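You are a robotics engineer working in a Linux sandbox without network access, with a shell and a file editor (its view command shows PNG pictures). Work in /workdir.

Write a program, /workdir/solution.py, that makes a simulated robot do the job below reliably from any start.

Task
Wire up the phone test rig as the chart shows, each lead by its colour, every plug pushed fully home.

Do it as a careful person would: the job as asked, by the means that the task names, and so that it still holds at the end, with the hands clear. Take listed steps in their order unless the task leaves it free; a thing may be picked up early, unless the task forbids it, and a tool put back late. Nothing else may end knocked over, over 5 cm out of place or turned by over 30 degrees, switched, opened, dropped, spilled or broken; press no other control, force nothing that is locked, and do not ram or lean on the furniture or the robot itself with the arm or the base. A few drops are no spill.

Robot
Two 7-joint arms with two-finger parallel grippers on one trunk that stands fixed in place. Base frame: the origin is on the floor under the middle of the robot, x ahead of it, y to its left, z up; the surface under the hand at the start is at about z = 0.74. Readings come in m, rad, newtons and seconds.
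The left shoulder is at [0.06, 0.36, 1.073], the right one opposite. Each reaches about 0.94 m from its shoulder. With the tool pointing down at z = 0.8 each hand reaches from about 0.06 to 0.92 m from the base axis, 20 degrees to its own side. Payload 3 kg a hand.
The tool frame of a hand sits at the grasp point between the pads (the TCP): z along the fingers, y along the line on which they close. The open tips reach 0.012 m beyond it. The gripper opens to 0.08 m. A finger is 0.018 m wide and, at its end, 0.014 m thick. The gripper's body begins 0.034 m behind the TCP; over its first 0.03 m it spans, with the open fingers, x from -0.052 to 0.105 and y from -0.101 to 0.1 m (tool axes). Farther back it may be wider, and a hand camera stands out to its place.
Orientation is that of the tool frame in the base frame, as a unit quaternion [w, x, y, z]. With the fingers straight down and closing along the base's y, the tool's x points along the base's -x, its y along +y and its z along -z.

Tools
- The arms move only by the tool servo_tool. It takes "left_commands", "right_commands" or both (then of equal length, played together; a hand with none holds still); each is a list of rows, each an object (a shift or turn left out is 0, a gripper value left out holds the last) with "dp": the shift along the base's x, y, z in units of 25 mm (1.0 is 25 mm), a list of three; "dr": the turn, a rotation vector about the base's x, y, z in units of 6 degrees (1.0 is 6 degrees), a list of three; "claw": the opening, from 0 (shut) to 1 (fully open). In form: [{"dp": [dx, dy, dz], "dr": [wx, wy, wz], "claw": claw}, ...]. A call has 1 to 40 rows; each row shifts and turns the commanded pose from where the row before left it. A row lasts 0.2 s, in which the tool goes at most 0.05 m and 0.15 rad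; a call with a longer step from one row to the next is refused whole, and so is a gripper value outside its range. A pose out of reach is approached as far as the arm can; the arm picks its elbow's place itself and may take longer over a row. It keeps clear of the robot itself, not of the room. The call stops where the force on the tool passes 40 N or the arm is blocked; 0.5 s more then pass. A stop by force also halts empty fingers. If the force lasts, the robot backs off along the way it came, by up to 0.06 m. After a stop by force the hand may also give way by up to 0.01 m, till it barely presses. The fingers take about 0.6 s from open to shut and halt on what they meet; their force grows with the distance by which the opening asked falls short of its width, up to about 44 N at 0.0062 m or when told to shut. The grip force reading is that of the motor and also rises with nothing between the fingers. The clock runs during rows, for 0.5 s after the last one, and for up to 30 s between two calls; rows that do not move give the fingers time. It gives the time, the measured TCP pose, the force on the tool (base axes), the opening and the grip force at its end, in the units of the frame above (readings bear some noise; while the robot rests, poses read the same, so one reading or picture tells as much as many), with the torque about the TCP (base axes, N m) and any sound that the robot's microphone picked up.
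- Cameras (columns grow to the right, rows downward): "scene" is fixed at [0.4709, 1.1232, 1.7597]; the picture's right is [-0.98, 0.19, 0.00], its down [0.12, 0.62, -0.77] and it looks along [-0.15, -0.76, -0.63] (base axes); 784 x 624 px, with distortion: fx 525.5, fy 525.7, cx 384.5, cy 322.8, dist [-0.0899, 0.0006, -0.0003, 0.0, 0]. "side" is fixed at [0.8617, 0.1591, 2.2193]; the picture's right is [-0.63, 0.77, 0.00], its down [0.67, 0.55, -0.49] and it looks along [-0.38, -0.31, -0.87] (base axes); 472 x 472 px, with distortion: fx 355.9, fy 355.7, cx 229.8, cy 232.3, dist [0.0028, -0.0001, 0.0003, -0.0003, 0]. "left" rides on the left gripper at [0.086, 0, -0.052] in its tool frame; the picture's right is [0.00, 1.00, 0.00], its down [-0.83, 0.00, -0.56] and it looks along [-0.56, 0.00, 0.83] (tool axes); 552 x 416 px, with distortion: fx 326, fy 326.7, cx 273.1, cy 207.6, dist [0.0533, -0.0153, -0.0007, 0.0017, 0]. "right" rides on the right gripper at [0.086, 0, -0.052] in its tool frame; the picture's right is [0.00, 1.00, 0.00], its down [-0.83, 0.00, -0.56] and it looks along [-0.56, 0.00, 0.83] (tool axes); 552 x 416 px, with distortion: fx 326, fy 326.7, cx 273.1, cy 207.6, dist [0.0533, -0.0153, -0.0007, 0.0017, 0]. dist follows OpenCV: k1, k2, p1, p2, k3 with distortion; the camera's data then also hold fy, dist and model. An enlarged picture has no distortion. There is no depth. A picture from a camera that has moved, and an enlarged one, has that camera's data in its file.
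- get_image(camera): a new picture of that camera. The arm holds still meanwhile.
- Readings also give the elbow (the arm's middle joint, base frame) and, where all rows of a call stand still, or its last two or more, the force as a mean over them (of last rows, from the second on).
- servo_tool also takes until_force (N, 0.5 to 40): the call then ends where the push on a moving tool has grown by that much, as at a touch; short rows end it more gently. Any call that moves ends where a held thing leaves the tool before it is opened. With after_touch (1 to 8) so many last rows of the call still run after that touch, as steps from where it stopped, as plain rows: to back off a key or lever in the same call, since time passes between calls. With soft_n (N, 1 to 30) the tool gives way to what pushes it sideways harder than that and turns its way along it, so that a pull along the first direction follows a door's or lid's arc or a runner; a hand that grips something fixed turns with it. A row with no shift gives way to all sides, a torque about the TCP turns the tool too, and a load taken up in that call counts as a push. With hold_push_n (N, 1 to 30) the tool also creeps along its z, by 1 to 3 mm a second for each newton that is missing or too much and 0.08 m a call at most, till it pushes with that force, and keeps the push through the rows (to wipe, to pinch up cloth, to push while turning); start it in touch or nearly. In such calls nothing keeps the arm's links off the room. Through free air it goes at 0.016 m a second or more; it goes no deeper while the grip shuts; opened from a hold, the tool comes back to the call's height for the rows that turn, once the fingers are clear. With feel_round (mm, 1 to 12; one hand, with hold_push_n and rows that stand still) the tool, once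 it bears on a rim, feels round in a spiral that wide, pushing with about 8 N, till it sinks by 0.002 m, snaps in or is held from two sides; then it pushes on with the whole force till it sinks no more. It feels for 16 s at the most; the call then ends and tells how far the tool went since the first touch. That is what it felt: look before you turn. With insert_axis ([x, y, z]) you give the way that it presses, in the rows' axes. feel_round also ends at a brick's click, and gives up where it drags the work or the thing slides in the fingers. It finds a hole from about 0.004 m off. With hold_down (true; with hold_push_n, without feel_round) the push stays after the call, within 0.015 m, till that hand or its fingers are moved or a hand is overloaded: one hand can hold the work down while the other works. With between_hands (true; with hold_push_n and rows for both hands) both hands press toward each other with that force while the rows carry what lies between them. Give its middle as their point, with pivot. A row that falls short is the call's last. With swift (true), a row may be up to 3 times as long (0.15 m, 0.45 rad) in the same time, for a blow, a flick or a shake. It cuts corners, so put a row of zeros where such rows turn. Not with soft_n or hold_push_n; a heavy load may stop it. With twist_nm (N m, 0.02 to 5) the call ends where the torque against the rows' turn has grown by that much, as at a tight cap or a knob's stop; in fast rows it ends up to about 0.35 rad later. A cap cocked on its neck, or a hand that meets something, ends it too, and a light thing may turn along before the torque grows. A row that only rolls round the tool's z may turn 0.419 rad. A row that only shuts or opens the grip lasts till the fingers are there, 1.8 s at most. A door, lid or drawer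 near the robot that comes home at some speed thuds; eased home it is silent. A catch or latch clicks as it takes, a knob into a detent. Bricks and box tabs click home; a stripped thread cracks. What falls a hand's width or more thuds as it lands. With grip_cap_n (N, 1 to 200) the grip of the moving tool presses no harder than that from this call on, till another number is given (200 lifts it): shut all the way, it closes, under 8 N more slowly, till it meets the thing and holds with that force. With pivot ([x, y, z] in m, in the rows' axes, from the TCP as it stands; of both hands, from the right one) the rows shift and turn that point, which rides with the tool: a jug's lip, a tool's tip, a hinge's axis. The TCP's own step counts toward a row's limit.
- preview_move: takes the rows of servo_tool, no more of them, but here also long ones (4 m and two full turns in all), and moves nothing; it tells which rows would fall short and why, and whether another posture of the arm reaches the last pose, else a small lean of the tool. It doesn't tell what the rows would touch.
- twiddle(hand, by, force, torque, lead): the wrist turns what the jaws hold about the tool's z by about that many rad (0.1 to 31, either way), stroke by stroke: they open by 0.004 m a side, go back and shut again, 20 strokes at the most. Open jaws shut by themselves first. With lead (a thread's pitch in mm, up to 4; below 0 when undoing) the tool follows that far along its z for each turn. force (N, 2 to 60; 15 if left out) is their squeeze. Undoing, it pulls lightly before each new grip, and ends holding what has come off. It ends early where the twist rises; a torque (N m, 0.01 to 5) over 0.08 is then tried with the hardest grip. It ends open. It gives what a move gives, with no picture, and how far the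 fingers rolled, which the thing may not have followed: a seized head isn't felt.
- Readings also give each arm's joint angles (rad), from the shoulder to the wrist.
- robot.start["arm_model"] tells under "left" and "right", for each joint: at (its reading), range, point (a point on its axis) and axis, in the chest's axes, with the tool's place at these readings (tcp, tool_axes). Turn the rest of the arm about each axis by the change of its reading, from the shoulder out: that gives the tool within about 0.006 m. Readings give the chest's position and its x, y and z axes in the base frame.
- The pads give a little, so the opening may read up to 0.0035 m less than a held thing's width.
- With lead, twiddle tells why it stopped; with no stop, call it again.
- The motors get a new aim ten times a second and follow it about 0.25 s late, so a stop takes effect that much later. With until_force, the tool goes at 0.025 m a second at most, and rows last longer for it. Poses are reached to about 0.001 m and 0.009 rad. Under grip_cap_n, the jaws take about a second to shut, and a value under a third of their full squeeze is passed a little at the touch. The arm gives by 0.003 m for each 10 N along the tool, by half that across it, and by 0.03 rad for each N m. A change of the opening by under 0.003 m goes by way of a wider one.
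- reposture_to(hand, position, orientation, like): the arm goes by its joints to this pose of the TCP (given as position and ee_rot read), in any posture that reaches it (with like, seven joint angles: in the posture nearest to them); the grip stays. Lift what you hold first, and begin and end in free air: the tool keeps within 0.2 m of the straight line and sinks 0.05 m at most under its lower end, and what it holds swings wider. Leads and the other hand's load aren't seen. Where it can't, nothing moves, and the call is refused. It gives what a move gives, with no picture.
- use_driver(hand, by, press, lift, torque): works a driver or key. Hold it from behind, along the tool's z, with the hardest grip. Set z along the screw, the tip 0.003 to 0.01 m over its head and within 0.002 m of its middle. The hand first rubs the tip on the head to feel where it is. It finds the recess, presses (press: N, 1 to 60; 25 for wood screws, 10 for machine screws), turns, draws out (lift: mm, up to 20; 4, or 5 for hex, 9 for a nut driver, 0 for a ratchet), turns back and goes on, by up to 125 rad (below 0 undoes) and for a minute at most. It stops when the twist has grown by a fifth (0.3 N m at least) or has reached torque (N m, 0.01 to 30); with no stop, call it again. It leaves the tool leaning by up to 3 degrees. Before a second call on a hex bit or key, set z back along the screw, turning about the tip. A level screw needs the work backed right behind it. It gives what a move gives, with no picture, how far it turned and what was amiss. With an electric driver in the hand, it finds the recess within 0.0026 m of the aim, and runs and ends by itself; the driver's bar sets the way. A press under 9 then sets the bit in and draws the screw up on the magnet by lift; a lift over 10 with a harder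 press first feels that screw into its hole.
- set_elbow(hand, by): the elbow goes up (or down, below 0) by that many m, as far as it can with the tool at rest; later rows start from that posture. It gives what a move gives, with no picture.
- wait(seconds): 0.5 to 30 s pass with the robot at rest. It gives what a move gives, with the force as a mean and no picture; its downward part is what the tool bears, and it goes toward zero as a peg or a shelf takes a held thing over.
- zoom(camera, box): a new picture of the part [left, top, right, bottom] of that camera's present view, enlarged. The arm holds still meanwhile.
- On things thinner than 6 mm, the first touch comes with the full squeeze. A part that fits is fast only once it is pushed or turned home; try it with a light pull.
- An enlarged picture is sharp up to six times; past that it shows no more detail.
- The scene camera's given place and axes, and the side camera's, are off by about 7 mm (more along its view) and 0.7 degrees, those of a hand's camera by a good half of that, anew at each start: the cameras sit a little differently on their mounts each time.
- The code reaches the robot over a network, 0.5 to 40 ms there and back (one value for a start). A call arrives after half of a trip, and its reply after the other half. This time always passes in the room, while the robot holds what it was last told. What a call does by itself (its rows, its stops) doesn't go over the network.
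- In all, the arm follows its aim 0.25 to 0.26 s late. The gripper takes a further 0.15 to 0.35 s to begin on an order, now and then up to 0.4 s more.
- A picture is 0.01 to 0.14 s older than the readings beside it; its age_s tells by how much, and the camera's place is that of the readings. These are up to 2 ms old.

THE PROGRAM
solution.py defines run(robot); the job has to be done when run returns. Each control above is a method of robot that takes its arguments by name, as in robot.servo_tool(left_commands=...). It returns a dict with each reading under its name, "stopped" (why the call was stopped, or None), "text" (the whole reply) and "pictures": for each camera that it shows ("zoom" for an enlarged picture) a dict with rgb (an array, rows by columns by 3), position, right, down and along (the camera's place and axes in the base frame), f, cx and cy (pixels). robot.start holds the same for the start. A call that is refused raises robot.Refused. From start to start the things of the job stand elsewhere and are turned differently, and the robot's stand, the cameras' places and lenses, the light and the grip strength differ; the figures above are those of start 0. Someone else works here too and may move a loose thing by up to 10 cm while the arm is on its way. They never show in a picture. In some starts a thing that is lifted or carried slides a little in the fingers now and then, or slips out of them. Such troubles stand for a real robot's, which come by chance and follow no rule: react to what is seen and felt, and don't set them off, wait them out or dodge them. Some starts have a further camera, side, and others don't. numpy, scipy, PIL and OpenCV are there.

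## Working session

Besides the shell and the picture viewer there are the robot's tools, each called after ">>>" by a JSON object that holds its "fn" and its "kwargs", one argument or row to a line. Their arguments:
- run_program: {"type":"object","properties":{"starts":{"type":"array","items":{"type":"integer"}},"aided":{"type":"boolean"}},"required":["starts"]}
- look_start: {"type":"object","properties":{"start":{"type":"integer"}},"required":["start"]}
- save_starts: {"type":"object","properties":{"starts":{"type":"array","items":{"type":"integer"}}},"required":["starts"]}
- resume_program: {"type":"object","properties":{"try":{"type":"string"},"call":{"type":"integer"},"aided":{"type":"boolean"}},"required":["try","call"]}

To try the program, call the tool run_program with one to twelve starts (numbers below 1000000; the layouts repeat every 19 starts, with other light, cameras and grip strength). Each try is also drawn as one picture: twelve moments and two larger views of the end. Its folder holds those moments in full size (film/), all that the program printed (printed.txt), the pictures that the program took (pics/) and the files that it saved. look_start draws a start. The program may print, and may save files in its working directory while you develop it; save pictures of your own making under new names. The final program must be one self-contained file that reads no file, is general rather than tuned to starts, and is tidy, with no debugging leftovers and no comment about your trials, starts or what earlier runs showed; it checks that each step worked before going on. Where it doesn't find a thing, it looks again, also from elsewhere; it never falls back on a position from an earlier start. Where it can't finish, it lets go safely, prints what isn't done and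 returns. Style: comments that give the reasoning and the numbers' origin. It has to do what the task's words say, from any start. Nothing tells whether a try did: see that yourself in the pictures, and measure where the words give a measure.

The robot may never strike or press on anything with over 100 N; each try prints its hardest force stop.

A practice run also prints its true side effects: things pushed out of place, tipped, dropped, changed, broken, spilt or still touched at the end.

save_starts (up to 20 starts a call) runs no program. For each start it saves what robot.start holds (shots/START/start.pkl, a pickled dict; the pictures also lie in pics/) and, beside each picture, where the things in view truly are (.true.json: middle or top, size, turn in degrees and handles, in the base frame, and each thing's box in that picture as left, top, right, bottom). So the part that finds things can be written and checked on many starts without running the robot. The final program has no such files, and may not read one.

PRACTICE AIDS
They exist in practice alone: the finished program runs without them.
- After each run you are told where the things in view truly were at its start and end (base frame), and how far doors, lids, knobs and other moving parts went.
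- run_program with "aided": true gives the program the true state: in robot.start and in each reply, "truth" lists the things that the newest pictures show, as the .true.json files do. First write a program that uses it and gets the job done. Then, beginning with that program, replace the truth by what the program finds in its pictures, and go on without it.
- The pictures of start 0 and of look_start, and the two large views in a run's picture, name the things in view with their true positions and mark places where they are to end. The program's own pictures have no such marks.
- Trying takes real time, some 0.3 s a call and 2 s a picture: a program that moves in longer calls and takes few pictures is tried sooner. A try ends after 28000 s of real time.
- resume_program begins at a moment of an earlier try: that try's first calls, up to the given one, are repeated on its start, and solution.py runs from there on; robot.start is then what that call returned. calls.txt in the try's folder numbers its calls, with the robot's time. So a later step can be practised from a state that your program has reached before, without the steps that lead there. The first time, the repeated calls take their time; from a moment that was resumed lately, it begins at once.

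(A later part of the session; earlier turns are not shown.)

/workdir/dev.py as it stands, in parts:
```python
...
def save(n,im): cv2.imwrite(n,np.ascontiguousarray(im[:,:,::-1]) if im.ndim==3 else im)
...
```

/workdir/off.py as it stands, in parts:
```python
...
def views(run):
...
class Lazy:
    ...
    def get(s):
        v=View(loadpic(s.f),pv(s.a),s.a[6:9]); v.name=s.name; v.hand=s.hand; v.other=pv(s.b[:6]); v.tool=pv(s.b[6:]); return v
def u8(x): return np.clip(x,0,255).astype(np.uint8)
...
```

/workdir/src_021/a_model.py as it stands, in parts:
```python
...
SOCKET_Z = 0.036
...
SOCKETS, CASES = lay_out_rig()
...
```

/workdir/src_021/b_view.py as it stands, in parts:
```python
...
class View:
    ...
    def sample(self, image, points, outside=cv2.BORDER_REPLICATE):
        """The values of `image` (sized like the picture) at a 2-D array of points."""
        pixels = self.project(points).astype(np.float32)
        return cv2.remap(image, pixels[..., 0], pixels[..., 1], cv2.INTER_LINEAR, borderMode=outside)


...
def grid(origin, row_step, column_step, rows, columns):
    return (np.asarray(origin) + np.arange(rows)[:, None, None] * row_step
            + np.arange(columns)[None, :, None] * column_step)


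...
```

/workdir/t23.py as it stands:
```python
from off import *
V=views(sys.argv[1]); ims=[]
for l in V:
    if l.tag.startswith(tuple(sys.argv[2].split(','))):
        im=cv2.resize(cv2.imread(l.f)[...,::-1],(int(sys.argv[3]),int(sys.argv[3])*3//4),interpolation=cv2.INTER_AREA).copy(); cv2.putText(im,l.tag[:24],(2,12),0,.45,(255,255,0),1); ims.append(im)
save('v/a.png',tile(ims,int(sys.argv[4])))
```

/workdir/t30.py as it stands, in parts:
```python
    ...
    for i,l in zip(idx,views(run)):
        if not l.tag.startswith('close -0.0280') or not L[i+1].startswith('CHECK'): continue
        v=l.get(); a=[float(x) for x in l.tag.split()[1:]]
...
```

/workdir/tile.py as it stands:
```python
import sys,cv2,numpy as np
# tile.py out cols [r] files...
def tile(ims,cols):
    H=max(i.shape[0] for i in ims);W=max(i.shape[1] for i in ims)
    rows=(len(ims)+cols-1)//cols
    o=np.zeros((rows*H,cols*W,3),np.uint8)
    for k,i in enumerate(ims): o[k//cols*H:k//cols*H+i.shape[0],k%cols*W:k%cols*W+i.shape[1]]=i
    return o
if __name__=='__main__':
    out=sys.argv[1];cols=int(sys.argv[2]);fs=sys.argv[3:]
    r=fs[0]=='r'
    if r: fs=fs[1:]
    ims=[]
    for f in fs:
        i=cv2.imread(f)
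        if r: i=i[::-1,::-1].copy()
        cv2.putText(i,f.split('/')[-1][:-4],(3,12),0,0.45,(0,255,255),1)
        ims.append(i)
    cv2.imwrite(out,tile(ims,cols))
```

>>> {"fn": "run_program", "kwargs": {
  "starts": [47,49,50,39,40,41,42,44,51,53,54,56]
}}

```text
start 47: the program ran to its end; ended at 1842 s after 832 calls; force stops 0; side effects: none; picture: runs/021_start47/film.png
truly, at the start (base frame, m): black test lead middle [0.592, 0.417, 0.742]; black plug middle [0.706, 0.368, 0.745], turned -123.0 degrees; black plug middle [0.683, 0.333, 0.745], turned -123.0 degrees; red test lead middle [0.528, 0.275, 0.742]; red plug middle [0.653, 0.27, 0.745], turned -102.0 degrees; red plug middle [0.644, 0.229, 0.745], turned -102.0 degrees; yellow test lead middle [0.56, 0.13, 0.742]; yellow plug middle [0.68, 0.165, 0.745], turned -84.0 degrees; yellow plug middle [0.684, 0.123, 0.745], turned -84.0 degrees; green test lead middle [0.54, 0.029, 0.742]; green plug middle [0.656, 0.074, 0.745], turned -79.0 degrees; green plug middle [0.664, 0.032, 0.745], turned -79.0 degrees; blue test lead middle [0.579, -0.067, 0.743]; blue plug middle [0.689, -0.016, 0.746], turned -70.0 degrees; blue plug middle [0.699, -0.042, 0.746], turned -75.0 degrees; pink test lead middle [0.548, -0.124, 0.743]
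truly, at the end (base frame, m): black test lead middle [0.653, 0.205, 0.763]; black plug middle [0.753, 0.344, 0.776], turned -90.0 degrees; black plug middle [0.753, 0.085, 0.776], turned -90.0 degrees; red test lead middle [0.632, 0.269, 0.758]; red plug middle [0.753, 0.306, 0.776], turned -90.0 degrees; red plug middle [0.753, 0.233, 0.776], turned -89.0 degrees; yellow test lead middle [0.636, 0.122, 0.757]; yellow plug middle [0.753, 0.195, 0.776], turned -90.0 degrees; yellow plug middle [0.753, 0.047, 0.776], turned -90.0 degrees; green test lead middle [0.635, 0.083, 0.76]; green plug middle [0.752, 0.157, 0.776], turned -90.0 degrees; green plug middle [0.752, 0.009, 0.776], turned -90.0 degrees; blue test lead middle [0.635, -0.103, 0.76]; blue plug middle [0.751, -0.029, 0.776], turned -90.0 degrees; blue plug middle [0.751, -0.173, 0.776], turned -90.0 degrees; pink test lead middle [0.635, -0.138, 0.757]
All 18 plugs are home as the chart shows.

start 49: the program ran to its end; ended at 2580 s after 1170 calls; force stops 1, the hardest at 40 N; side effects: none; picture: runs/021_start49/film.png
truly, at the start (base frame, m): black test lead middle [0.449, 0.3, 0.742]; black plug middle [0.575, 0.302, 0.745], turned -95.0 degrees; black plug middle [0.566, 0.274, 0.745], turned -91.0 degrees; red test lead middle [0.44, 0.252, 0.755]; red plug middle [0.552, 0.203, 0.745], turned -172.0 degrees; red plug middle [0.538, 0.18, 0.745], turned -29.0 degrees; yellow test lead middle [0.476, 0.086, 0.742]; yellow plug middle [0.596, 0.119, 0.745], turned -85.0 degrees; yellow plug middle [0.6, 0.077, 0.745], turned -85.0 degrees; green test lead middle [0.483, 0.014, 0.742]; green plug middle [0.606, 0.035, 0.745], turned -90.0 degrees; green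 plug middle [0.606, -0.007, 0.745], turned -90.0 degrees; blue test lead middle [0.537, -0.119, 0.742]; blue plug middle [0.649, -0.067, 0.746], turned -75.0 degrees; blue plug middle [0.659, -0.108, 0.746], turned -75.0 degrees; pink test lead middle [0.512, -0.236, 0.746]
truly, at the end (base frame, m): black test lead middle [0.61, 0.165, 0.765]; black plug middle [0.703, 0.035, 0.776], turned -90.0 degrees; black plug middle [0.703, 0.294, 0.776], turned -90.0 degrees; red test lead middle [0.596, 0.207, 0.764]; red plug middle [0.703, 0.256, 0.776], turned 90.0 degrees; red plug middle [0.703, 0.183, 0.776], turned 90.0 degrees; yellow test lead middle [0.586, 0.072, 0.758]; yellow plug middle [0.702, 0.145, 0.776], turned -90.0 degrees; yellow plug middle [0.702, -0.003, 0.776], turned -90.0 degrees; green test lead middle [0.587, 0.033, 0.758]; green plug middle [0.702, 0.107, 0.776], turned -90.0 degrees; green plug middle [0.702, -0.041, 0.776], turned -89.0 degrees; blue test lead middle [0.587, -0.165, 0.76]; blue plug middle [0.701, -0.079, 0.776], turned -90.0 degrees; blue plug middle [0.701, -0.223, 0.776], turned -90.0 degrees; pink test lead middle [0.585, -0.194, 0.759]
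All 18 plugs are home as the chart shows.

start 50: the program ran to its end; ended at 1876 s after 841 calls; force stops 0; side effects: none; picture: runs/021_start50/film.png
truly, at the start (base frame, m): black test lead middle [0.371, 0.337, 0.742]; black plug middle [0.475, 0.406, 0.745], turned -66.0 degrees; black plug middle [0.492, 0.368, 0.745], turned -66.0 degrees; red test lead middle [0.349, 0.234, 0.742]; red plug middle [0.447, 0.31, 0.745], turned -62.0 degrees; red plug middle [0.467, 0.274, 0.745], turned -62.0 degrees; yellow test lead middle [0.366, 0.171, 0.742]; yellow plug middle [0.478, 0.225, 0.745], turned -74.0 degrees; yellow plug middle [0.49, 0.185, 0.745], turned -74.0 degrees; green test lead middle [0.407, 0.072, 0.744]; green plug middle [0.524, 0.119, 0.745], turned -78.0 degrees; green plug middle [0.53, 0.077, 0.746], turned -74.0 degrees; blue test lead middle [0.373, 0.073, 0.747]; blue plug middle [0.491, 0.046, 0.746], turned 81.0 degrees; blue plug middle [0.475, 0.012, 0.746], turned 59.0 degrees; pink test lead middle [0.435, 0.024, 0.743]
truly, at the end (base frame, m): black test lead middle [0.517, 0.264, 0.765]; black plug middle [0.602, 0.135, 0.776], turned -90.0 degrees; black plug middle [0.602, 0.394, 0.776], turned -89.0 degrees; red test lead middle [0.482, 0.323, 0.76]; red plug middle [0.602, 0.356, 0.776], turned -90.0 degrees; red plug middle [0.602, 0.283, 0.776], turned -90.0 degrees; yellow test lead middle [0.486, 0.171, 0.757]; yellow plug middle [0.602, 0.245, 0.776], turned -90.0 degrees; yellow plug middle [0.602, 0.097, 0.776], turned -90.0 degrees; green test lead middle [0.503, 0.094, 0.761]; green plug middle [0.602, 0.207, 0.776], turned -90.0 degrees; green plug middle [0.603, 0.059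, 0.776], turned -90.0 degrees; blue test lead middle [0.502, -0.044, 0.762]; blue plug middle [0.601, 0.021, 0.776], turned 90.0 degrees; blue plug middle [0.601, -0.123, 0.776], turned 90.0 degrees; pink test lead middle [0.493, -0.061, 0.758]
All 18 plugs are home as the chart shows.

start 39: the program ran to its end; ended at 1631 s after 704 calls; force stops 0; side effects: none; picture: runs/021_start39/film.png
truly, at the start (base frame, m): black test lead middle [0.568, 0.457, 0.742]; black plug middle [0.686, 0.497, 0.745], turned -81.0 degrees; black plug middle [0.693, 0.455, 0.745], turned -81.0 degrees; red test lead middle [0.501, 0.352, 0.742]; red plug middle [0.623, 0.375, 0.745], turned -89.0 degrees; red plug middle [0.624, 0.333, 0.745], turned -89.0 degrees; yellow test lead middle [0.553, 0.225, 0.743]; yellow plug middle [0.657, 0.295, 0.745], turned -67.0 degrees; yellow plug middle [0.676, 0.25, 0.745], turned -68.0 degrees; green test lead middle [0.545, 0.258, 0.745]; green plug middle [0.643, 0.181, 0.746], turned 56.0 degrees; green plug middle [0.614, 0.164, 0.745], turned 30.0 degrees; blue test lead middle [0.542, 0.005, 0.743]; blue plug middle [0.642, 0.075, 0.746], turned -64.0 degrees; blue plug middle [0.661, 0.038, 0.746], turned -64.0 degrees; pink test lead middle [0.552, -0.041, 0.743]
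truly, at the end (base frame, m): black test lead middle [0.659, 0.317, 0.767]; black plug middle [0.753, 0.185, 0.776], turned -90.0 degrees; black plug middle [0.753, 0.444, 0.776], turned -90.0 degrees; red test lead middle [0.643, 0.331, 0.758]; red plug middle [0.753, 0.406, 0.776], turned -90.0 degrees; red plug middle [0.753, 0.333, 0.776], turned -90.0 degrees; yellow test lead middle [0.652, 0.237, 0.761]; yellow plug middle [0.752, 0.147, 0.776], turned -90.0 degrees; yellow plug middle [0.753, 0.295, 0.776], turned -90.0 degrees; green test lead middle [0.661, 0.207, 0.764]; green plug middle [0.753, 0.257, 0.776], turned 90.0 degrees; green plug middle [0.752, 0.109, 0.776], turned 89.0 degrees; blue test lead middle [0.646, 0.001, 0.761]; blue plug middle [0.751, -0.073, 0.776], turned -90.0 degrees; blue plug middle [0.751, 0.071, 0.776], turned -90.0 degrees; pink test lead middle [0.636, -0.036, 0.757]
All 18 plugs are home as the chart shows.

start 40: the program ran to its end; ended at 2187 s after 933 calls; force stops 1, the hardest at 40 N; side effects: none; picture: runs/021_start40/film.png
truly, at the start (base frame, m): black test lead middle [0.451, 0.348, 0.742]; black plug middle [0.571, 0.314, 0.745], turned -116.0 degrees; black plug middle [0.552, 0.276, 0.745], turned -116.0 degrees; red test lead middle [0.492, 0.264, 0.742]; red plug middle [0.609, 0.224, 0.745], turned -119.0 degrees; red plug middle [0.589, 0.187, 0.745], turned -119.0 degrees; yellow test lead middle [0.547, 0.089, 0.742]; yellow plug middle [0.666, 0.126, 0.745], turned -83.0 degrees; yellow plug middle [0.672, 0.085, 0.745], turned -83.0 degrees; green test lead middle [0.481, -0.049, 0.745]; green plug middle [0.576, 0.035, 0.746], turned -57.0 degrees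; green plug middle [0.594, -0.004, 0.746], turned -57.0 degrees; blue test lead middle [0.54, -0.056, 0.743]; blue plug middle [0.663, -0.057, 0.746], turned -100.0 degrees; blue plug middle [0.656, -0.098, 0.746], turned -99.0 degrees; pink test lead middle [0.485, -0.162, 0.742]
truly, at the end (base frame, m): black test lead middle [0.602, 0.165, 0.759]; black plug middle [0.703, 0.294, 0.776], turned -90.0 degrees; black plug middle [0.702, 0.035, 0.776], turned -90.0 degrees; red test lead middle [0.582, 0.222, 0.758]; red plug middle [0.703, 0.256, 0.776], turned -90.0 degrees; red plug middle [0.702, 0.183, 0.776], turned -89.0 degrees; yellow test lead middle [0.594, 0.057, 0.763]; yellow plug middle [0.702, 0.145, 0.776], turned -90.0 degrees; yellow plug middle [0.702, -0.003, 0.776], turned -90.0 degrees; green test lead middle [0.625, -0.004, 0.767]; green plug middle [0.702, -0.041, 0.776], turned -90.0 degrees; green plug middle [0.703, 0.107, 0.776], turned -90.0 degrees; blue test lead middle [0.634, -0.116, 0.765]; blue plug middle [0.701, -0.079, 0.776], turned -90.0 degrees; blue plug middle [0.701, -0.223, 0.776], turned -90.0 degrees; pink test lead middle [0.586, -0.189, 0.757]
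All 18 plugs are home as the chart shows.

start 41: the program ran to its end; ended at 1711 s after 759 calls; force stops 0; side effects: none; picture: runs/021_start41/film.png
truly, at the start (base frame, m): black test lead middle [0.344, 0.182, 0.742]; black plug middle [0.466, 0.202, 0.745], turned -90.0 degrees; black plug middle [0.466, 0.16, 0.745], turned -90.0 degrees; red test lead middle [0.484, 0.297, 0.742]; red plug middle [0.602, 0.256, 0.745], turned -119.0 degrees; red plug middle [0.581, 0.219, 0.745], turned -119.0 degrees; yellow test lead middle [0.431, 0.078, 0.742]; yellow plug middle [0.547, 0.127, 0.745], turned -76.0 degrees; yellow plug middle [0.554, 0.086, 0.745], turned -77.0 degrees; green test lead middle [0.42, 0.01, 0.742]; green plug middle [0.54, 0.039, 0.745], turned -86.0 degrees; green plug middle [0.545, -0.004, 0.745], turned -91.0 degrees; blue test lead middle [0.502, -0.13, 0.746]; blue plug middle [0.607, -0.068, 0.746], turned -72.0 degrees; blue plug middle [0.62, -0.108, 0.746], turned -72.0 degrees; pink test lead middle [0.414, -0.115, 0.742]
truly, at the end (base frame, m): black test lead middle [0.552, 0.166, 0.763]; black plug middle [0.652, 0.294, 0.776], turned -90.0 degrees; black plug middle [0.652, 0.035, 0.776], turned -90.0 degrees; red test lead middle [0.532, 0.223, 0.758]; red plug middle [0.652, 0.256, 0.776], turned -90.0 degrees; red plug middle [0.652, 0.183, 0.776], turned -90.0 degrees; yellow test lead middle [0.536, 0.073, 0.758]; yellow plug middle [0.652, 0.145, 0.776], turned -90.0 degrees; yellow plug middle [0.653, -0.003, 0.776], turned -90.0 degrees; green test lead middle [0.536, 0.031, 0.759]; green plug middle [0.653, 0.107, 0.776], turned -90.0 degrees; green plug middle [0.652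, -0.041, 0.776], turned -90.0 degrees; blue test lead middle [0.538, -0.169, 0.761]; blue plug middle [0.651, -0.079, 0.776], turned -90.0 degrees; blue plug middle [0.651, -0.223, 0.776], turned -90.0 degrees; pink test lead middle [0.535, -0.183, 0.76]
All 18 plugs are home as the chart shows.

start 42: the program ran to its end; ended at 1970 s after 868 calls; force stops 1, the hardest at 40 N; side effects: none; picture: runs/021_start42/film.png
truly, at the start (base frame, m): black test lead middle [0.334, 0.281, 0.742]; black plug middle [0.455, 0.251, 0.745], turned -114.0 degrees; black plug middle [0.438, 0.213, 0.745], turned -114.0 degrees; red test lead middle [0.435, 0.181, 0.742]; red plug middle [0.561, 0.175, 0.745], turned -108.0 degrees; red plug middle [0.548, 0.135, 0.745], turned -108.0 degrees; yellow test lead middle [0.292, -0.074, 0.741]; yellow plug middle [0.414, -0.045, 0.745], turned -87.0 degrees; yellow plug middle [0.416, -0.087, 0.745], turned -87.0 degrees; green test lead middle [0.449, 0.059, 0.742]; green plug middle [0.571, 0.085, 0.745], turned -88.0 degrees; green plug middle [0.573, 0.043, 0.745], turned -88.0 degrees; blue test lead middle [0.402, -0.157, 0.742]; blue plug middle [0.52, -0.129, 0.746], turned -83.0 degrees; blue plug middle [0.525, -0.17, 0.746], turned -84.0 degrees; pink test lead middle [0.41, -0.224, 0.742]
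truly, at the end (base frame, m): black test lead middle [0.503, 0.107, 0.761]; black plug middle [0.603, 0.244, 0.776], turned -90.0 degrees; black plug middle [0.602, -0.015, 0.776], turned -90.0 degrees; red test lead middle [0.482, 0.165, 0.757]; red plug middle [0.603, 0.206, 0.776], turned -90.0 degrees; red plug middle [0.603, 0.133, 0.776], turned -90.0 degrees; yellow test lead middle [0.497, 0.022, 0.76]; yellow plug middle [0.602, -0.053, 0.776], turned -90.0 degrees; yellow plug middle [0.603, 0.095, 0.776], turned -90.0 degrees; green test lead middle [0.508, 0.002, 0.757]; green plug middle [0.602, -0.091, 0.776], turned -90.0 degrees; green plug middle [0.602, 0.057, 0.776], turned -90.0 degrees; blue test lead middle [0.485, -0.202, 0.759]; blue plug middle [0.601, -0.129, 0.776], turned -90.0 degrees; blue plug middle [0.601, -0.273, 0.776], turned -90.0 degrees; pink test lead middle [0.486, -0.247, 0.757]
All 18 plugs are home as the chart shows.

start 44: the program ran to its end; ended at 1556 s after 663 calls; force stops 0; side effects: none; picture: runs/021_start44/film.png
truly, at the start (base frame, m): black test lead middle [0.417, 0.422, 0.742]; black plug middle [0.531, 0.373, 0.745], turned -123.0 degrees; black plug middle [0.508, 0.337, 0.745], turned -123.0 degrees; red test lead middle [0.426, 0.285, 0.742]; red plug middle [0.549, 0.27, 0.745], turned -107.0 degrees; red plug middle [0.537, 0.23, 0.745], turned -107.0 degrees; yellow test lead middle [0.496, 0.251, 0.747]; yellow plug middle [0.62, 0.253, 0.746], turned -102.0 degrees; yellow plug middle [0.611, 0.212, 0.745], turned -102.0 degrees; green test lead middle [0.479, 0.148, 0.742]; green plug middle [0.603, 0.157, 0.745], turned -95.0 degrees; green plug middle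 [0.599, 0.115, 0.745], turned -95.0 degrees; blue test lead middle [0.455, -0.066, 0.743]; blue plug middle [0.569, -0.015, 0.746], turned -71.0 degrees; blue plug middle [0.577, -0.06, 0.746], turned -82.0 degrees; pink test lead middle [0.456, -0.103, 0.743]
truly, at the end (base frame, m): black test lead middle [0.551, 0.215, 0.763]; black plug middle [0.652, 0.344, 0.776], turned -89.0 degrees; black plug middle [0.652, 0.085, 0.776], turned -90.0 degrees; red test lead middle [0.532, 0.268, 0.758]; red plug middle [0.652, 0.306, 0.776], turned -90.0 degrees; red plug middle [0.652, 0.233, 0.776], turned -90.0 degrees; yellow test lead middle [0.546, 0.107, 0.77]; yellow plug middle [0.652, 0.047, 0.776], turned -90.0 degrees; yellow plug middle [0.652, 0.195, 0.776], turned -90.0 degrees; green test lead middle [0.538, 0.093, 0.762]; green plug middle [0.652, 0.157, 0.776], turned -90.0 degrees; green plug middle [0.652, 0.009, 0.776], turned -90.0 degrees; blue test lead middle [0.537, -0.113, 0.762]; blue plug middle [0.651, -0.029, 0.776], turned -90.0 degrees; blue plug middle [0.651, -0.173, 0.776], turned -90.0 degrees; pink test lead middle [0.535, -0.138, 0.76]
All 18 plugs are home as the chart shows.

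start 51: the program ran to its end; ended at 1643 s after 705 calls; force stops 0; side effects: none; picture: runs/021_start51/film.png
truly, at the start (base frame, m): black test lead middle [0.49, 0.421, 0.742]; black plug middle [0.613, 0.401, 0.745], turned -109.0 degrees; black plug middle [0.599, 0.361, 0.745], turned -109.0 degrees; red test lead middle [0.53, 0.299, 0.742]; red plug middle [0.651, 0.325, 0.745], turned -88.0 degrees; red plug middle [0.653, 0.283, 0.745], turned -88.0 degrees; yellow test lead middle [0.474, 0.173, 0.742]; yellow plug middle [0.595, 0.2, 0.745], turned -88.0 degrees; yellow plug middle [0.597, 0.158, 0.745], turned -88.0 degrees; green test lead middle [0.534, 0.058, 0.743]; green plug middle [0.646, 0.114, 0.745], turned -73.0 degrees; green plug middle [0.656, 0.073, 0.745], turned -74.0 degrees; blue test lead middle [0.459, 0.005, 0.743]; blue plug middle [0.58, 0.024, 0.747], turned -92.0 degrees; blue plug middle [0.58, -0.016, 0.746], turned -95.0 degrees; pink test lead middle [0.451, -0.051, 0.755]
truly, at the end (base frame, m): black test lead middle [0.61, 0.218, 0.765]; black plug middle [0.703, 0.085, 0.776], turned -90.0 degrees; black plug middle [0.703, 0.344, 0.776], turned -90.0 degrees; red test lead middle [0.593, 0.231, 0.758]; red plug middle [0.703, 0.306, 0.776], turned -90.0 degrees; red plug middle [0.703, 0.233, 0.776], turned -90.0 degrees; yellow test lead middle [0.586, 0.121, 0.758]; yellow plug middle [0.703, 0.195, 0.776], turned -90.0 degrees; yellow plug middle [0.703, 0.047, 0.776], turned -90.0 degrees; green test lead middle [0.62, 0.06, 0.772]; green plug middle [0.702, 0.009, 0.776], turned -90.0 degrees; green plug middle [0.703, 0.157, 0.776], turned -89.0 degrees; blue test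 lead middle [0.627, -0.055, 0.769]; blue plug middle [0.701, -0.173, 0.776], turned -90.0 degrees; blue plug middle [0.701, -0.029, 0.776], turned -90.0 degrees; pink test lead middle [0.587, -0.14, 0.762]
All 18 plugs are home as the chart shows.

start 53: the program ran to its end; ended at 1665 s after 718 calls; force stops 0; side effects: none; picture: runs/021_start53/film.png
truly, at the start (base frame, m): black test lead middle [0.562, 0.366, 0.742]; black plug middle [0.678, 0.411, 0.745], turned -79.0 degrees; black plug middle [0.686, 0.369, 0.745], turned -79.0 degrees; red test lead middle [0.483, 0.213, 0.743]; red plug middle [0.605, 0.241, 0.746], turned -87.0 degrees; red plug middle [0.607, 0.198, 0.745], turned -87.0 degrees; yellow test lead middle [0.599, 0.25, 0.742]; yellow plug middle [0.713, 0.201, 0.745], turned -123.0 degrees; yellow plug middle [0.691, 0.165, 0.745], turned -123.0 degrees; green test lead middle [0.556, 0.058, 0.742]; green plug middle [0.679, 0.074, 0.745], turned -92.0 degrees; green plug middle [0.678, 0.032, 0.745], turned -92.0 degrees; blue test lead middle [0.554, -0.106, 0.744]; blue plug middle [0.641, -0.021, 0.746], turned -57.0 degrees; blue plug middle [0.668, -0.056, 0.746], turned -59.0 degrees; pink test lead middle [0.559, -0.159, 0.742]
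truly, at the end (base frame, m): black test lead middle [0.669, 0.216, 0.766]; black plug middle [0.752, 0.085, 0.776], turned -91.0 degrees; black plug middle [0.753, 0.344, 0.776], turned -90.0 degrees; red test lead middle [0.633, 0.255, 0.758]; red plug middle [0.753, 0.306, 0.776], turned -90.0 degrees; red plug middle [0.753, 0.233, 0.776], turned -91.0 degrees; yellow test lead middle [0.637, 0.116, 0.759]; yellow plug middle [0.753, 0.195, 0.776], turned -90.0 degrees; yellow plug middle [0.752, 0.047, 0.776], turned -90.0 degrees; green test lead middle [0.636, 0.083, 0.758]; green plug middle [0.753, 0.157, 0.776], turned -90.0 degrees; green plug middle [0.752, 0.009, 0.776], turned -90.0 degrees; blue test lead middle [0.635, -0.103, 0.759]; blue plug middle [0.751, -0.029, 0.776], turned -90.0 degrees; blue plug middle [0.751, -0.173, 0.776], turned -90.0 degrees; pink test lead middle [0.635, -0.138, 0.758]
All 18 plugs are home as the chart shows.

start 54: the program ran to its end; ended at 2129 s after 970 calls; force stops 4, the hardest at 40 N; side effects: none; picture: runs/021_start54/film.png
truly, at the start (base frame, m): black test lead middle [0.455, 0.372, 0.742]; black plug middle [0.539, 0.463, 0.745], turned -52.0 degrees; black plug middle [0.566, 0.43, 0.745], turned -54.0 degrees; red test lead middle [0.378, 0.289, 0.743]; red plug middle [0.493, 0.314, 0.746], turned -89.0 degrees; red plug middle [0.503, 0.303, 0.745], turned -77.0 degrees; yellow test lead middle [0.408, 0.222, 0.742]; yellow plug middle [0.532, 0.222, 0.745], turned -100.0 degrees; yellow plug middle [0.525, 0.181, 0.745], turned -100.0 degrees; green test lead middle [0.409, 0.125, 0.742]; green plug middle [0.531, 0.149, 0.745], turned -89.0 degrees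; green plug middle [0.532, 0.107, 0.745], turned -89.0 degrees; blue test lead middle [0.373, 0.022, 0.744]; blue plug middle [0.491, 0.07, 0.746], turned -75.0 degrees; blue plug middle [0.491, 0.03, 0.746], turned -77.0 degrees; pink test lead middle [0.38, -0.045, 0.744]
truly, at the end (base frame, m): black test lead middle [0.508, 0.262, 0.77]; black plug middle [0.602, 0.135, 0.776], turned -90.0 degrees; black plug middle [0.603, 0.394, 0.776], turned -89.0 degrees; red test lead middle [0.483, 0.309, 0.757]; red plug middle [0.603, 0.356, 0.776], turned -90.0 degrees; red plug middle [0.603, 0.283, 0.776], turned -90.0 degrees; yellow test lead middle [0.486, 0.17, 0.758]; yellow plug middle [0.603, 0.245, 0.776], turned -90.0 degrees; yellow plug middle [0.603, 0.097, 0.776], turned -90.0 degrees; green test lead middle [0.496, 0.137, 0.758]; green plug middle [0.602, 0.059, 0.776], turned -90.0 degrees; green plug middle [0.603, 0.207, 0.776], turned -101.0 degrees; blue test lead middle [0.497, -0.05, 0.76]; blue plug middle [0.601, -0.123, 0.776], turned -90.0 degrees; blue plug middle [0.601, 0.021, 0.776], turned -90.0 degrees; pink test lead middle [0.486, -0.087, 0.757]
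All 18 plugs are home as the chart shows.

start 56: the program ran to its end; ended at 1559 s after 662 calls; force stops 0; side effects: none; picture: runs/021_start56/film.png
truly, at the start (base frame, m): black test lead middle [0.561, 0.245, 0.742]; black plug middle [0.675, 0.297, 0.745], turned -75.0 degrees; black plug middle [0.685, 0.256, 0.745], turned -75.0 degrees; red test lead middle [0.528, 0.12, 0.742]; red plug middle [0.643, 0.166, 0.745], turned -78.0 degrees; red plug middle [0.652, 0.125, 0.745], turned -78.0 degrees; yellow test lead middle [0.479, 0.053, 0.743]; yellow plug middle [0.614, 0.068, 0.745], turned -94.0 degrees; yellow plug middle [0.586, 0.005, 0.746], turned -93.0 degrees; green test lead middle [0.585, 0.021, 0.742]; green plug middle [0.7, 0.066, 0.745], turned -81.0 degrees; green plug middle [0.71, 0.026, 0.745], turned -77.0 degrees; blue test lead middle [0.585, -0.087, 0.742]; blue plug middle [0.704, -0.058, 0.746], turned -86.0 degrees; blue plug middle [0.707, -0.1, 0.746], turned -86.0 degrees; pink test lead middle [0.54, -0.2, 0.742]
truly, at the end (base frame, m): black test lead middle [0.659, 0.117, 0.765]; black plug middle [0.752, -0.015, 0.776], turned -90.0 degrees; black plug middle [0.753, 0.244, 0.776], turned -90.0 degrees; red test lead middle [0.643, 0.13, 0.758]; red plug middle [0.753, 0.206, 0.776], turned -90.0 degrees; red plug middle [0.753, 0.133, 0.776], turned -90.0 degrees; yellow test lead middle [0.636, 0.017, 0.758]; yellow plug middle [0.753, 0.095, 0.776], turned -90.0 degrees; yellow plug middle [0.752, -0.053, 0.776], turned -90.0 degrees; green test lead middle [0.636, -0.015, 0.759]; green plug middle [0.752, 0.057, 0.776], turned -90.0 degrees; green plug middle [0.752, -0.091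, 0.776], turned -90.0 degrees; blue test lead middle [0.646, -0.198, 0.758]; blue plug middle [0.751, -0.273, 0.776], turned -90.0 degrees; blue plug middle [0.751, -0.129, 0.776], turned -90.0 degrees; pink test lead middle [0.635, -0.236, 0.759]
All 18 plugs are home as the chart shows.
```

```bash
cd /workdir; python3 summ.py 021 '*' | cut -c1-420
```

```text
## 021_start39 All 18 plugs are home as the chart shows. E3
  yellow@384: g1.1 OK | g12.3H P6 <stop force tool changed by as much> <shake off> | g1.4 OK
  blue@637: g0.1 OK | g20.5 P1 | g14.3 P2 | g0.1 OK
  press@990: ~HUB_12V ok E
## 021_start40 All 18 plugs are home as the chart shows. E12
  blue@33: g0.0 OK | g- P2 | g0.1 OK
  green@358: g15.7H P3 <shake off> | g0.0 <shake off> | g1.9 OK | g3.9H OK
  yellow@579: g4.5 <yellow sits badly in> <shake off> <shake off> | g- P7 | g2.8H OK | <yellow was not there a closer look> | unseen P7 <shake off> | g0.0 OK
  pink@921: g0.6 OK | g10.9 P2 | g4.7 no(-2.6) no(-2.4) q0.17 q0.14 no(-3.3) no(-3.2) q0.18 q0.15 no(-1.2) no(-1.1) <pink did not snap into FIXTURE AUD> | g5.0H OK
  purple@1287: g0.0 OK | g5.3H P4 40N <shake off> | g3.5H OK
  orange@1449: g0.3 OK | g0.2 OK E
  press@1560: ~HUB_12V ok E
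## 021_start41 All 18 plugs are home as the chart shows. E18
  pink@670: g1.0 OK | g14.4 P5 <shake off> | g0.9 OK
  purple@819: g7.2 P11 <missed purple cable> | g6.2 OK | unseen P10 <stop force tool changed by as much> <shake off> | g21.3 P6 <shake off> | g0.0 OK E
  press@1081: ~HUB_12V ok E
## 021_start42 All 18 plugs are home as the chart shows. E38
  black@140: g2.9H OK <shake off> | g3.8H q0.10 <black sits badly in> | g0.0 P5 <shake off> | g0.0 q0.17 OK
  blue@844: g0.6 OK | g10.7 P3 | g1.9 OK
  pink@966: g0.8 OK | g10.3 P8 <shake off> | g0.5 OK E
  CHECK FIXTURE USB white 0.72 [0.0, -3.5, 12.0]
  redo@1129: ~FIXTURE_USB <closed 0.0000 m at FIXTURE USB>
  white@1150: g6.0H P4 pop! <stop force tool changed by as much> | g6.8 40N <closed 0.0016 m white> | g6.7 <closed 0.0003 m white> | g6.5 P8 <shake off> | g1.2 OK
  press@1356: ~HUB_12V ok E
## 021_start44 All 18 plugs are home as the chart shows. E5
  orange@227: g0.0 OK | g12.8H P4 | g0.0 OK
  blue@762: g2.9 OK | g20.9H P13 <blue cable cannot be reached> | g20.7H P15 <shake off> | g0.8 OK
  press@933: ~HUB_12V ok E
## 021_start47 All 18 plugs are home as the chart shows. E4
  red@223: g0.1 OK | g2.6H <landed 0.007 m too high> | g2.8 P2 | g0.1 OK
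  white@442: g0.2 OK | g16.1 P3 <shake off> | g7.4 P13 <out of reach> <stop out of reach> <out of reach> <shake off> <out of reach> <out of reach> <out of reach> <out of reach> <shake off> <out of reach> <out of reach> <out of reach> | g3.6 OK
  black@678: g0.1 OK | g- P5 | g0.0 OK
  green@824: g3.9 OK | g20.0 P3 | g1.0 OK
  blue@944: g4.8 OK | g19.2 P13 | g3.2 OK
  CHECK HUB 1 white 0.43 [-3.0, -1.7, 10.6]
  redo@1181: ~HUB_1 pop! OK
  press@1210: ~HUB_12V ok E
## 021_start49 All 18 plugs are home as the chart shows. E17
 <chart unread> <chart unread> <chart unread> <chart unread> <chart unread>
  red@51: g24.0H P23 <red cable cannot be reached>
  yellow@94: g0.2 OK | g4.6H no(-6.2) no(-5.2) OK
  black@285: g6.7H P2 <missed black cable> | g5.7 <landed 0.011 m too high> | g6.2 <landed 0.011 m too high> | g5.2 P4
  green@388: g1.1 OK | g1.3 <landed 0.011 m too high> | g0.6 P8 <stop force tool changed by as much> <shake off> | g0.6 OK
  blue@574: g0.6 OK | g16.5H P4 | g1.2 OK
  white@703: g0.0 <landed 0.009 m too high> | g0.1 P3 40N | g0.7 OK | unseen P4 | g0.0 OK
  orange@914: g0.1 OK | g2.1 <landed 0.011 m too high> | g11.0 P2 <shake off> | g2.5 OK
  purple@1082: g73.8H P9 | g1.9 OK | g0.0 OK
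  red@1218: g25.7H P18 <red cable cannot be reached>
  black@1233: g0.1 OK | g10.0H P1 | g5.5 OK
  red@1360: g47.2H P14 <out of reach> <shake off> <out of reach> <out of reach> <out of reach> <out of reach> <shake off> <out of reach> <out of reach> <out of reach> | g7.4 <closed 0.0004 m red> <shake off> | g0.0 P9 | g0.1 OK <shake off> | g1.6 <shake off> | g2.4 q0.11 q-0.04 <red sits badly in> <shake off> | g1.3 q0.13 q-0.03 <red sits badly in> <shake off> | g0.1 P7 <stop force tool changed by as much> <shake off
  CHECK FIXTURE BATT yellow 0.67 [-3.2, -2.0, 0.0]
  CHECK FIXTURE UART blue 0.55 [-2.2, -3.0, -0.6]
  CHECK PROGRAMMER USB purple 0.71 [-1.2, -2.7, -0.6]
  CHECK PROGRAMMER 12V orange 0.68 [-1.2, -2.8, -0.3]
  CHECK HUB 2 purple 0.67 [-0.8, -2.5, 0.0]
  CHECK HUB 12V orange 0.67 [-1.2, -2.8, -0.6]
  redo@1900: ~FIXTURE_BATT pop! OK
  press@1936: ~HUB_12V ok E
  CHECK FIXTURE TEST green 0.66 [-1.0, -2.5, 0.6]
  CHECK FIXTURE UART blue 0.57 [-1.3, -2.7, -1.1]
  CHECK FIXTURE AUDIO pink 0.61 [-1.0, -2.5, 0.3]
  CHECK FIXTURE USB white 0.72 [-1.2, -2.5, 0.0]
  CHECK PROGRAMMER UART blue 0.57 [-2.2, -3.0, -1.7]
  CHECK PROGRAMMER USB purple 0.71 [-0.8, -2.5, -0.3]
  CHECK PROGRAMMER 12V orange 0.67 [-1.0, -2.5, -1.1]
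  CHECK HUB 2 purple 0.67 [0.0, -2.5, 0.0]
  CHECK HUB 12V orange 0.65 [0.0, -2.5, -1.1]
## 021_start50 All 18 plugs are home as the chart shows. E31
  white@146: g0.0 OK | g3.0 <landed 0.009 m too high> | g9.3H P4 | unseen P3 | g0.0 OK
  pink@551: g1.0 OK | g22.7 P3 | g0.4 OK
  blue@678: g15.2H P10 | g3.7H OK | g34.6H P16 <blue cable cannot be reached>
  red@787: g29.7H P3 | g3.1 OK | g3.9H OK
  green@903: g0.2 OK | g18.1 P4 | g4.0H OK
  blue@1128: g12.4 P18 <blue cable cannot be reached> | g11.6 P19 | g5.9H OK
  press@1246: ~HUB_12V ok E
## 021_start51 All 18 plugs are home as the chart shows. E5
  yellow@399: g0.1 OK | g10.7 P1 | g0.3 OK
  green@614: g7.1H P4 | g0.0 OK | g30.5H P11 <stop force tool changed by as much> <shake off> | g4.1 OK
  press@1015: ~HUB_12V ok E
## 021_start53 All 18 plugs are home as the chart shows. E2
  yellow@591: g4.4H OK | g20.2 P4 | g0.5 OK
  blue@715: g0.1 OK | unseen P4 | g8.4 P2 | g1.2 OK
  white@893: g13.6H P3 | g0.6 OK | g1.2 OK
  press@1040: ~HUB_12V ok E
## 021_start54 All 18 plugs are home as the chart shows. E24
  red@150: g19.9H P5 | g5.7H OK | g4.2H OK
  yellow@378: g0.9 OK | g45.4H P2 | g1.6 OK
  green@493: g30.2H P6 40N | g35.7H P10 | g41.3H P12 <shake off> | g2.2 OK | g3.6H OK
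  white@852: g0.0 OK | g17.4 P2 40N | g18.0 P3 <shake off> | g13.8H P7 | g16.9 P5
  orange@1159: g0.7 OK | g8.6H P7 40N <out of reach> <stop out of reach> <out of reach> <shake off> <out of reach> <out of reach> <shake off> <out of reach> | g12.2 P4 40N | g11.7 P5 <shake off> | g4.9 OK
  white@1432: g0.6 OK E
  press@1499: ~HUB_12V ok E
## 021_start56 All 18 plugs are home as the chart shows. E5
  pink@687: g10.7H P4 | g1.5 OK | g0.3 OK
  press@929: ~HUB_12V ok E
```

```bash
cd /workdir; rm -f v/a.png; cat > t31.py <<'E'
from off import *
# t31.py run... : the last inspection views, squared up into one strip of the whole rig per run
rows=[]
for run in sys.argv[1:]:
    V=[l for l in views(run) if l.tag.startswith('close -0.0280')][-6:]; parts=[]
    for k,l in enumerate(V):
        v=l.get(); y0=SOCKETS[3*k].place[1]+0.016; y1=SOCKETS[3*k+2].place[1]-0.016; s=0.00042
        parts.append(u8(1.25*v.sample(v.rgb,grid([0.008,y0,SOCKET_Z+0.004],-s*X,-s*Y,125,int((y0-y1)/s)),cv2.BORDER_CONSTANT)))
    im=np.hstack(parts).copy(); cv2.putText(im,run[4:],(2,122),0,.45,(255,255,0),1); rows.append(im)
save('v/a.png',np.vstack(rows))
E
python3 t31.py $(ls -d runs/021_* | xargs -n1 basename)
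```

```text
(no output)
```

View /workdir/v/a.png

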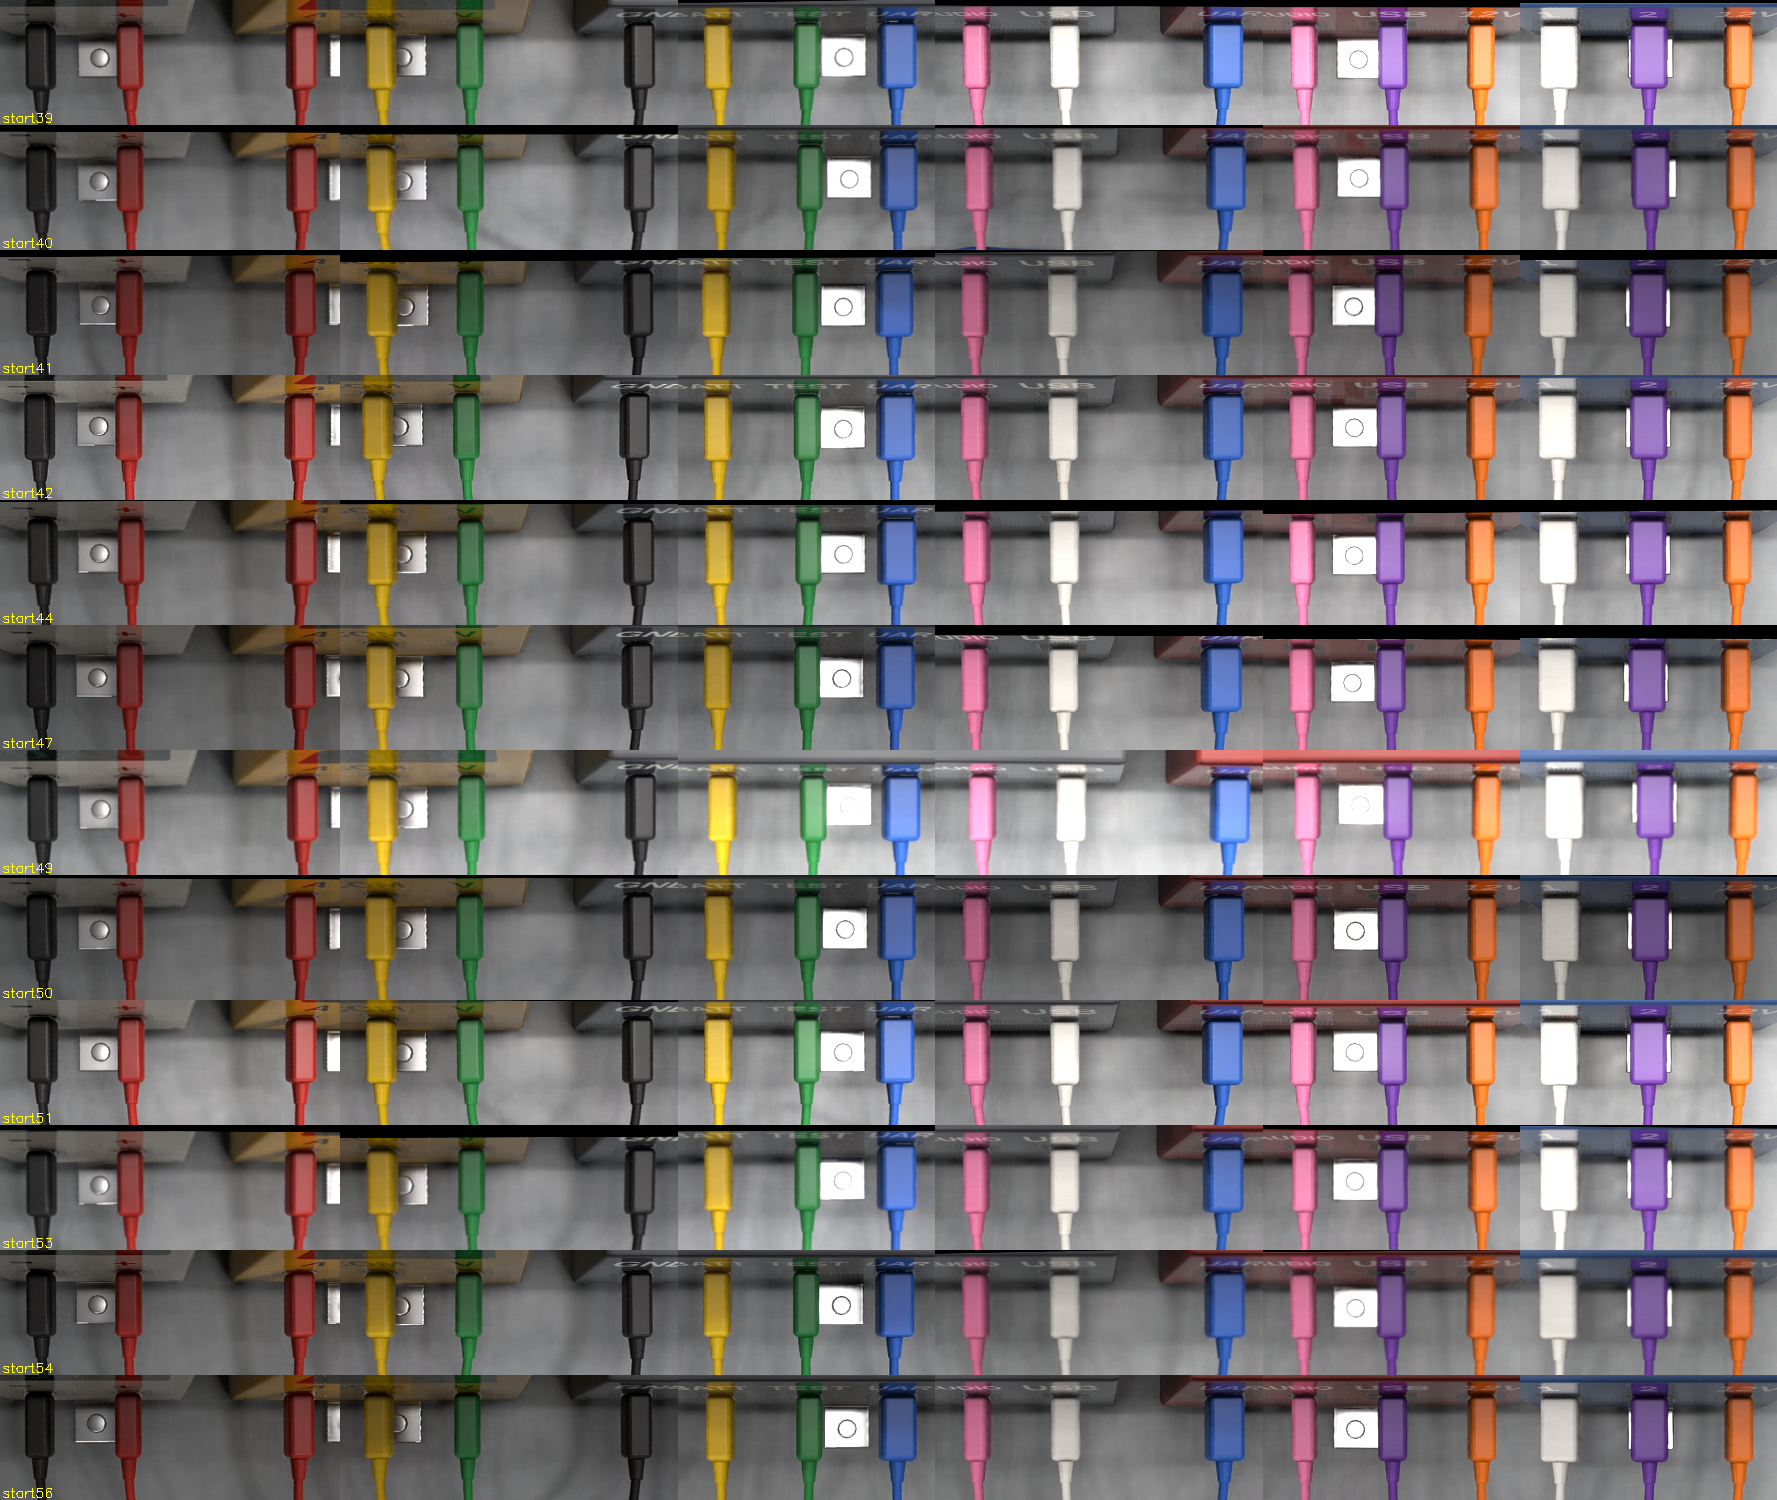

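```bash
cd /workdir; cat src/f_chart.py; rm -f v/a.png; python3 t23.py 021_start49 chart 500 3
```

```text
# ---------------------------------------------------------------------------------------------
# Reading the chart
# ---------------------------------------------------------------------------------------------

# The chart draws the instruments as a row of boxes. From a dot for each socket, a wire in the
# lead's colour runs down. Its proportions are in units of the dots' pitch, from the first dot.
CHART_DOTS = {socket.name: i + 0.71 * list(CASES).index(socket.name.split()[0]) for i, socket in enumerate(SOCKETS)}
CHART_BOX = (0.48, -2.95, 0.5)      # how far a box reaches beyond its dots, its top and its bottom
CHART_STUBS = 0.85                  # here the wires have left the boxes and not yet turned aside


def coloured_boxes(rgb, colour):
    """The corners of the three largest patches of a colour, clockwise from the top left."""
    mask = (hue_match(rgb, colour) > 0.5).astype(np.uint8)
    # At 1 mm a pixel, these sizes fill in the dots and the lettering, and cut off the wires.
    for step, size in ((cv2.MORPH_CLOSE, (1, 17)), (cv2.MORPH_CLOSE, (15, 1)), (cv2.MORPH_OPEN, (15, 15))):
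        mask = cv2.morphologyEx(mask, step, np.ones(size))
    outlines, _ = cv2.findContours(mask, cv2.RETR_EXTERNAL, cv2.CHAIN_APPROX_NONE)
    return [outline[(outline[:, 0] @ [[-1, 1, 1, -1], [-1, -1, 1, 1]]).argmax(0), 0]
            for outline in sorted(outlines, key=cv2.contourArea)[-3:]]


def wire_colour(rgb):
    """The colour of a drawn wire, from a patch that it half fills, relative to bare paper."""
    if np.ptp(rgb) < 0.065:     # green, the dullest colour, reaches about twice that
        return "black" if rgb.mean() < 0.77 else "white"
    hue = cv2.cvtColor(np.float32([[rgb]]), cv2.COLOR_RGB2HSV)[0, 0, 0]
    return min(HUES, key=lambda colour: abs((hue - HUES[colour][0] + 180) % 360 - 180))


def read_chart(view):
    """The two sockets of each lead, by colour; None unless the view shows the chart clearly."""
    # It leans back behind the cases; squaring that plane up leaves the real cases out of the picture.
    plane = grid([0.33, view.pose.p[1] + 0.45, 0.35], -0.001 * turned(np.radians(15) * Y) @ Z, -0.001 * Y, 280, 900)
    rgb = view.sample(view.rgb, plane, cv2.BORDER_CONSTANT)
    read_chart.rgb = rgb  #DBG
    (margin, top, bottom), drawn = CHART_BOX, []
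    for box in CASE_COLOURS:
        dots = [u for name, u in CHART_DOTS.items() if name.startswith(box)]
        drawn += [(dots[0] - margin, top), (dots[-1] + margin, top), (dots[-1] + margin, bottom), (dots[0] - margin, bottom)]
    row = np.float32([(u + across, CHART_STUBS) for u in CHART_DOTS.values() for across in np.linspace(-0.5, 0.5, 21)])
    for boxes in product(*(coloured_boxes(rgb, colour) for colour in CASE_COLOURS.values())):
        mapping, _ = cv2.findHomography(np.float32(drawn), np.vstack(boxes).astype(np.float32))
        if mapping is None:
            continue
        stubs = cv2.remap(blurred(rgb, 1), cv2.perspectiveTransform(row[None], mapping), None, cv2.INTER_LINEAR)
        stubs = stubs.reshape(len(SOCKETS), -1, 3) + 1
        paper = np.median(stubs[:, [0, -1]], (0, 1))
        wiring = {}
        for socket, stub in zip(SOCKETS, stubs):
            # The light falls off along the sheet, so the paper beside each wire sets its level.
            wiring.setdefault(wire_colour(stub[5:16].mean(0) / paper / (stub / paper).mean(1).max()), []).append(socket)
        read_chart.pixels = lambda p: cv2.perspectiveTransform(np.float32([p]), mapping); read_chart.miss = np.abs(read_chart.pixels(drawn) - np.vstack(boxes)).mean(); read_chart.dots = np.array([stub[5:16].mean(0) / paper / (stub / paper).mean(1).max() for stub in stubs])  #DBG
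        # A misplaced or misread row would not give every lead exactly two ends.
        if all(len(sockets) == 2 for sockets in wiring.values()):
            return wiring
    return None
```

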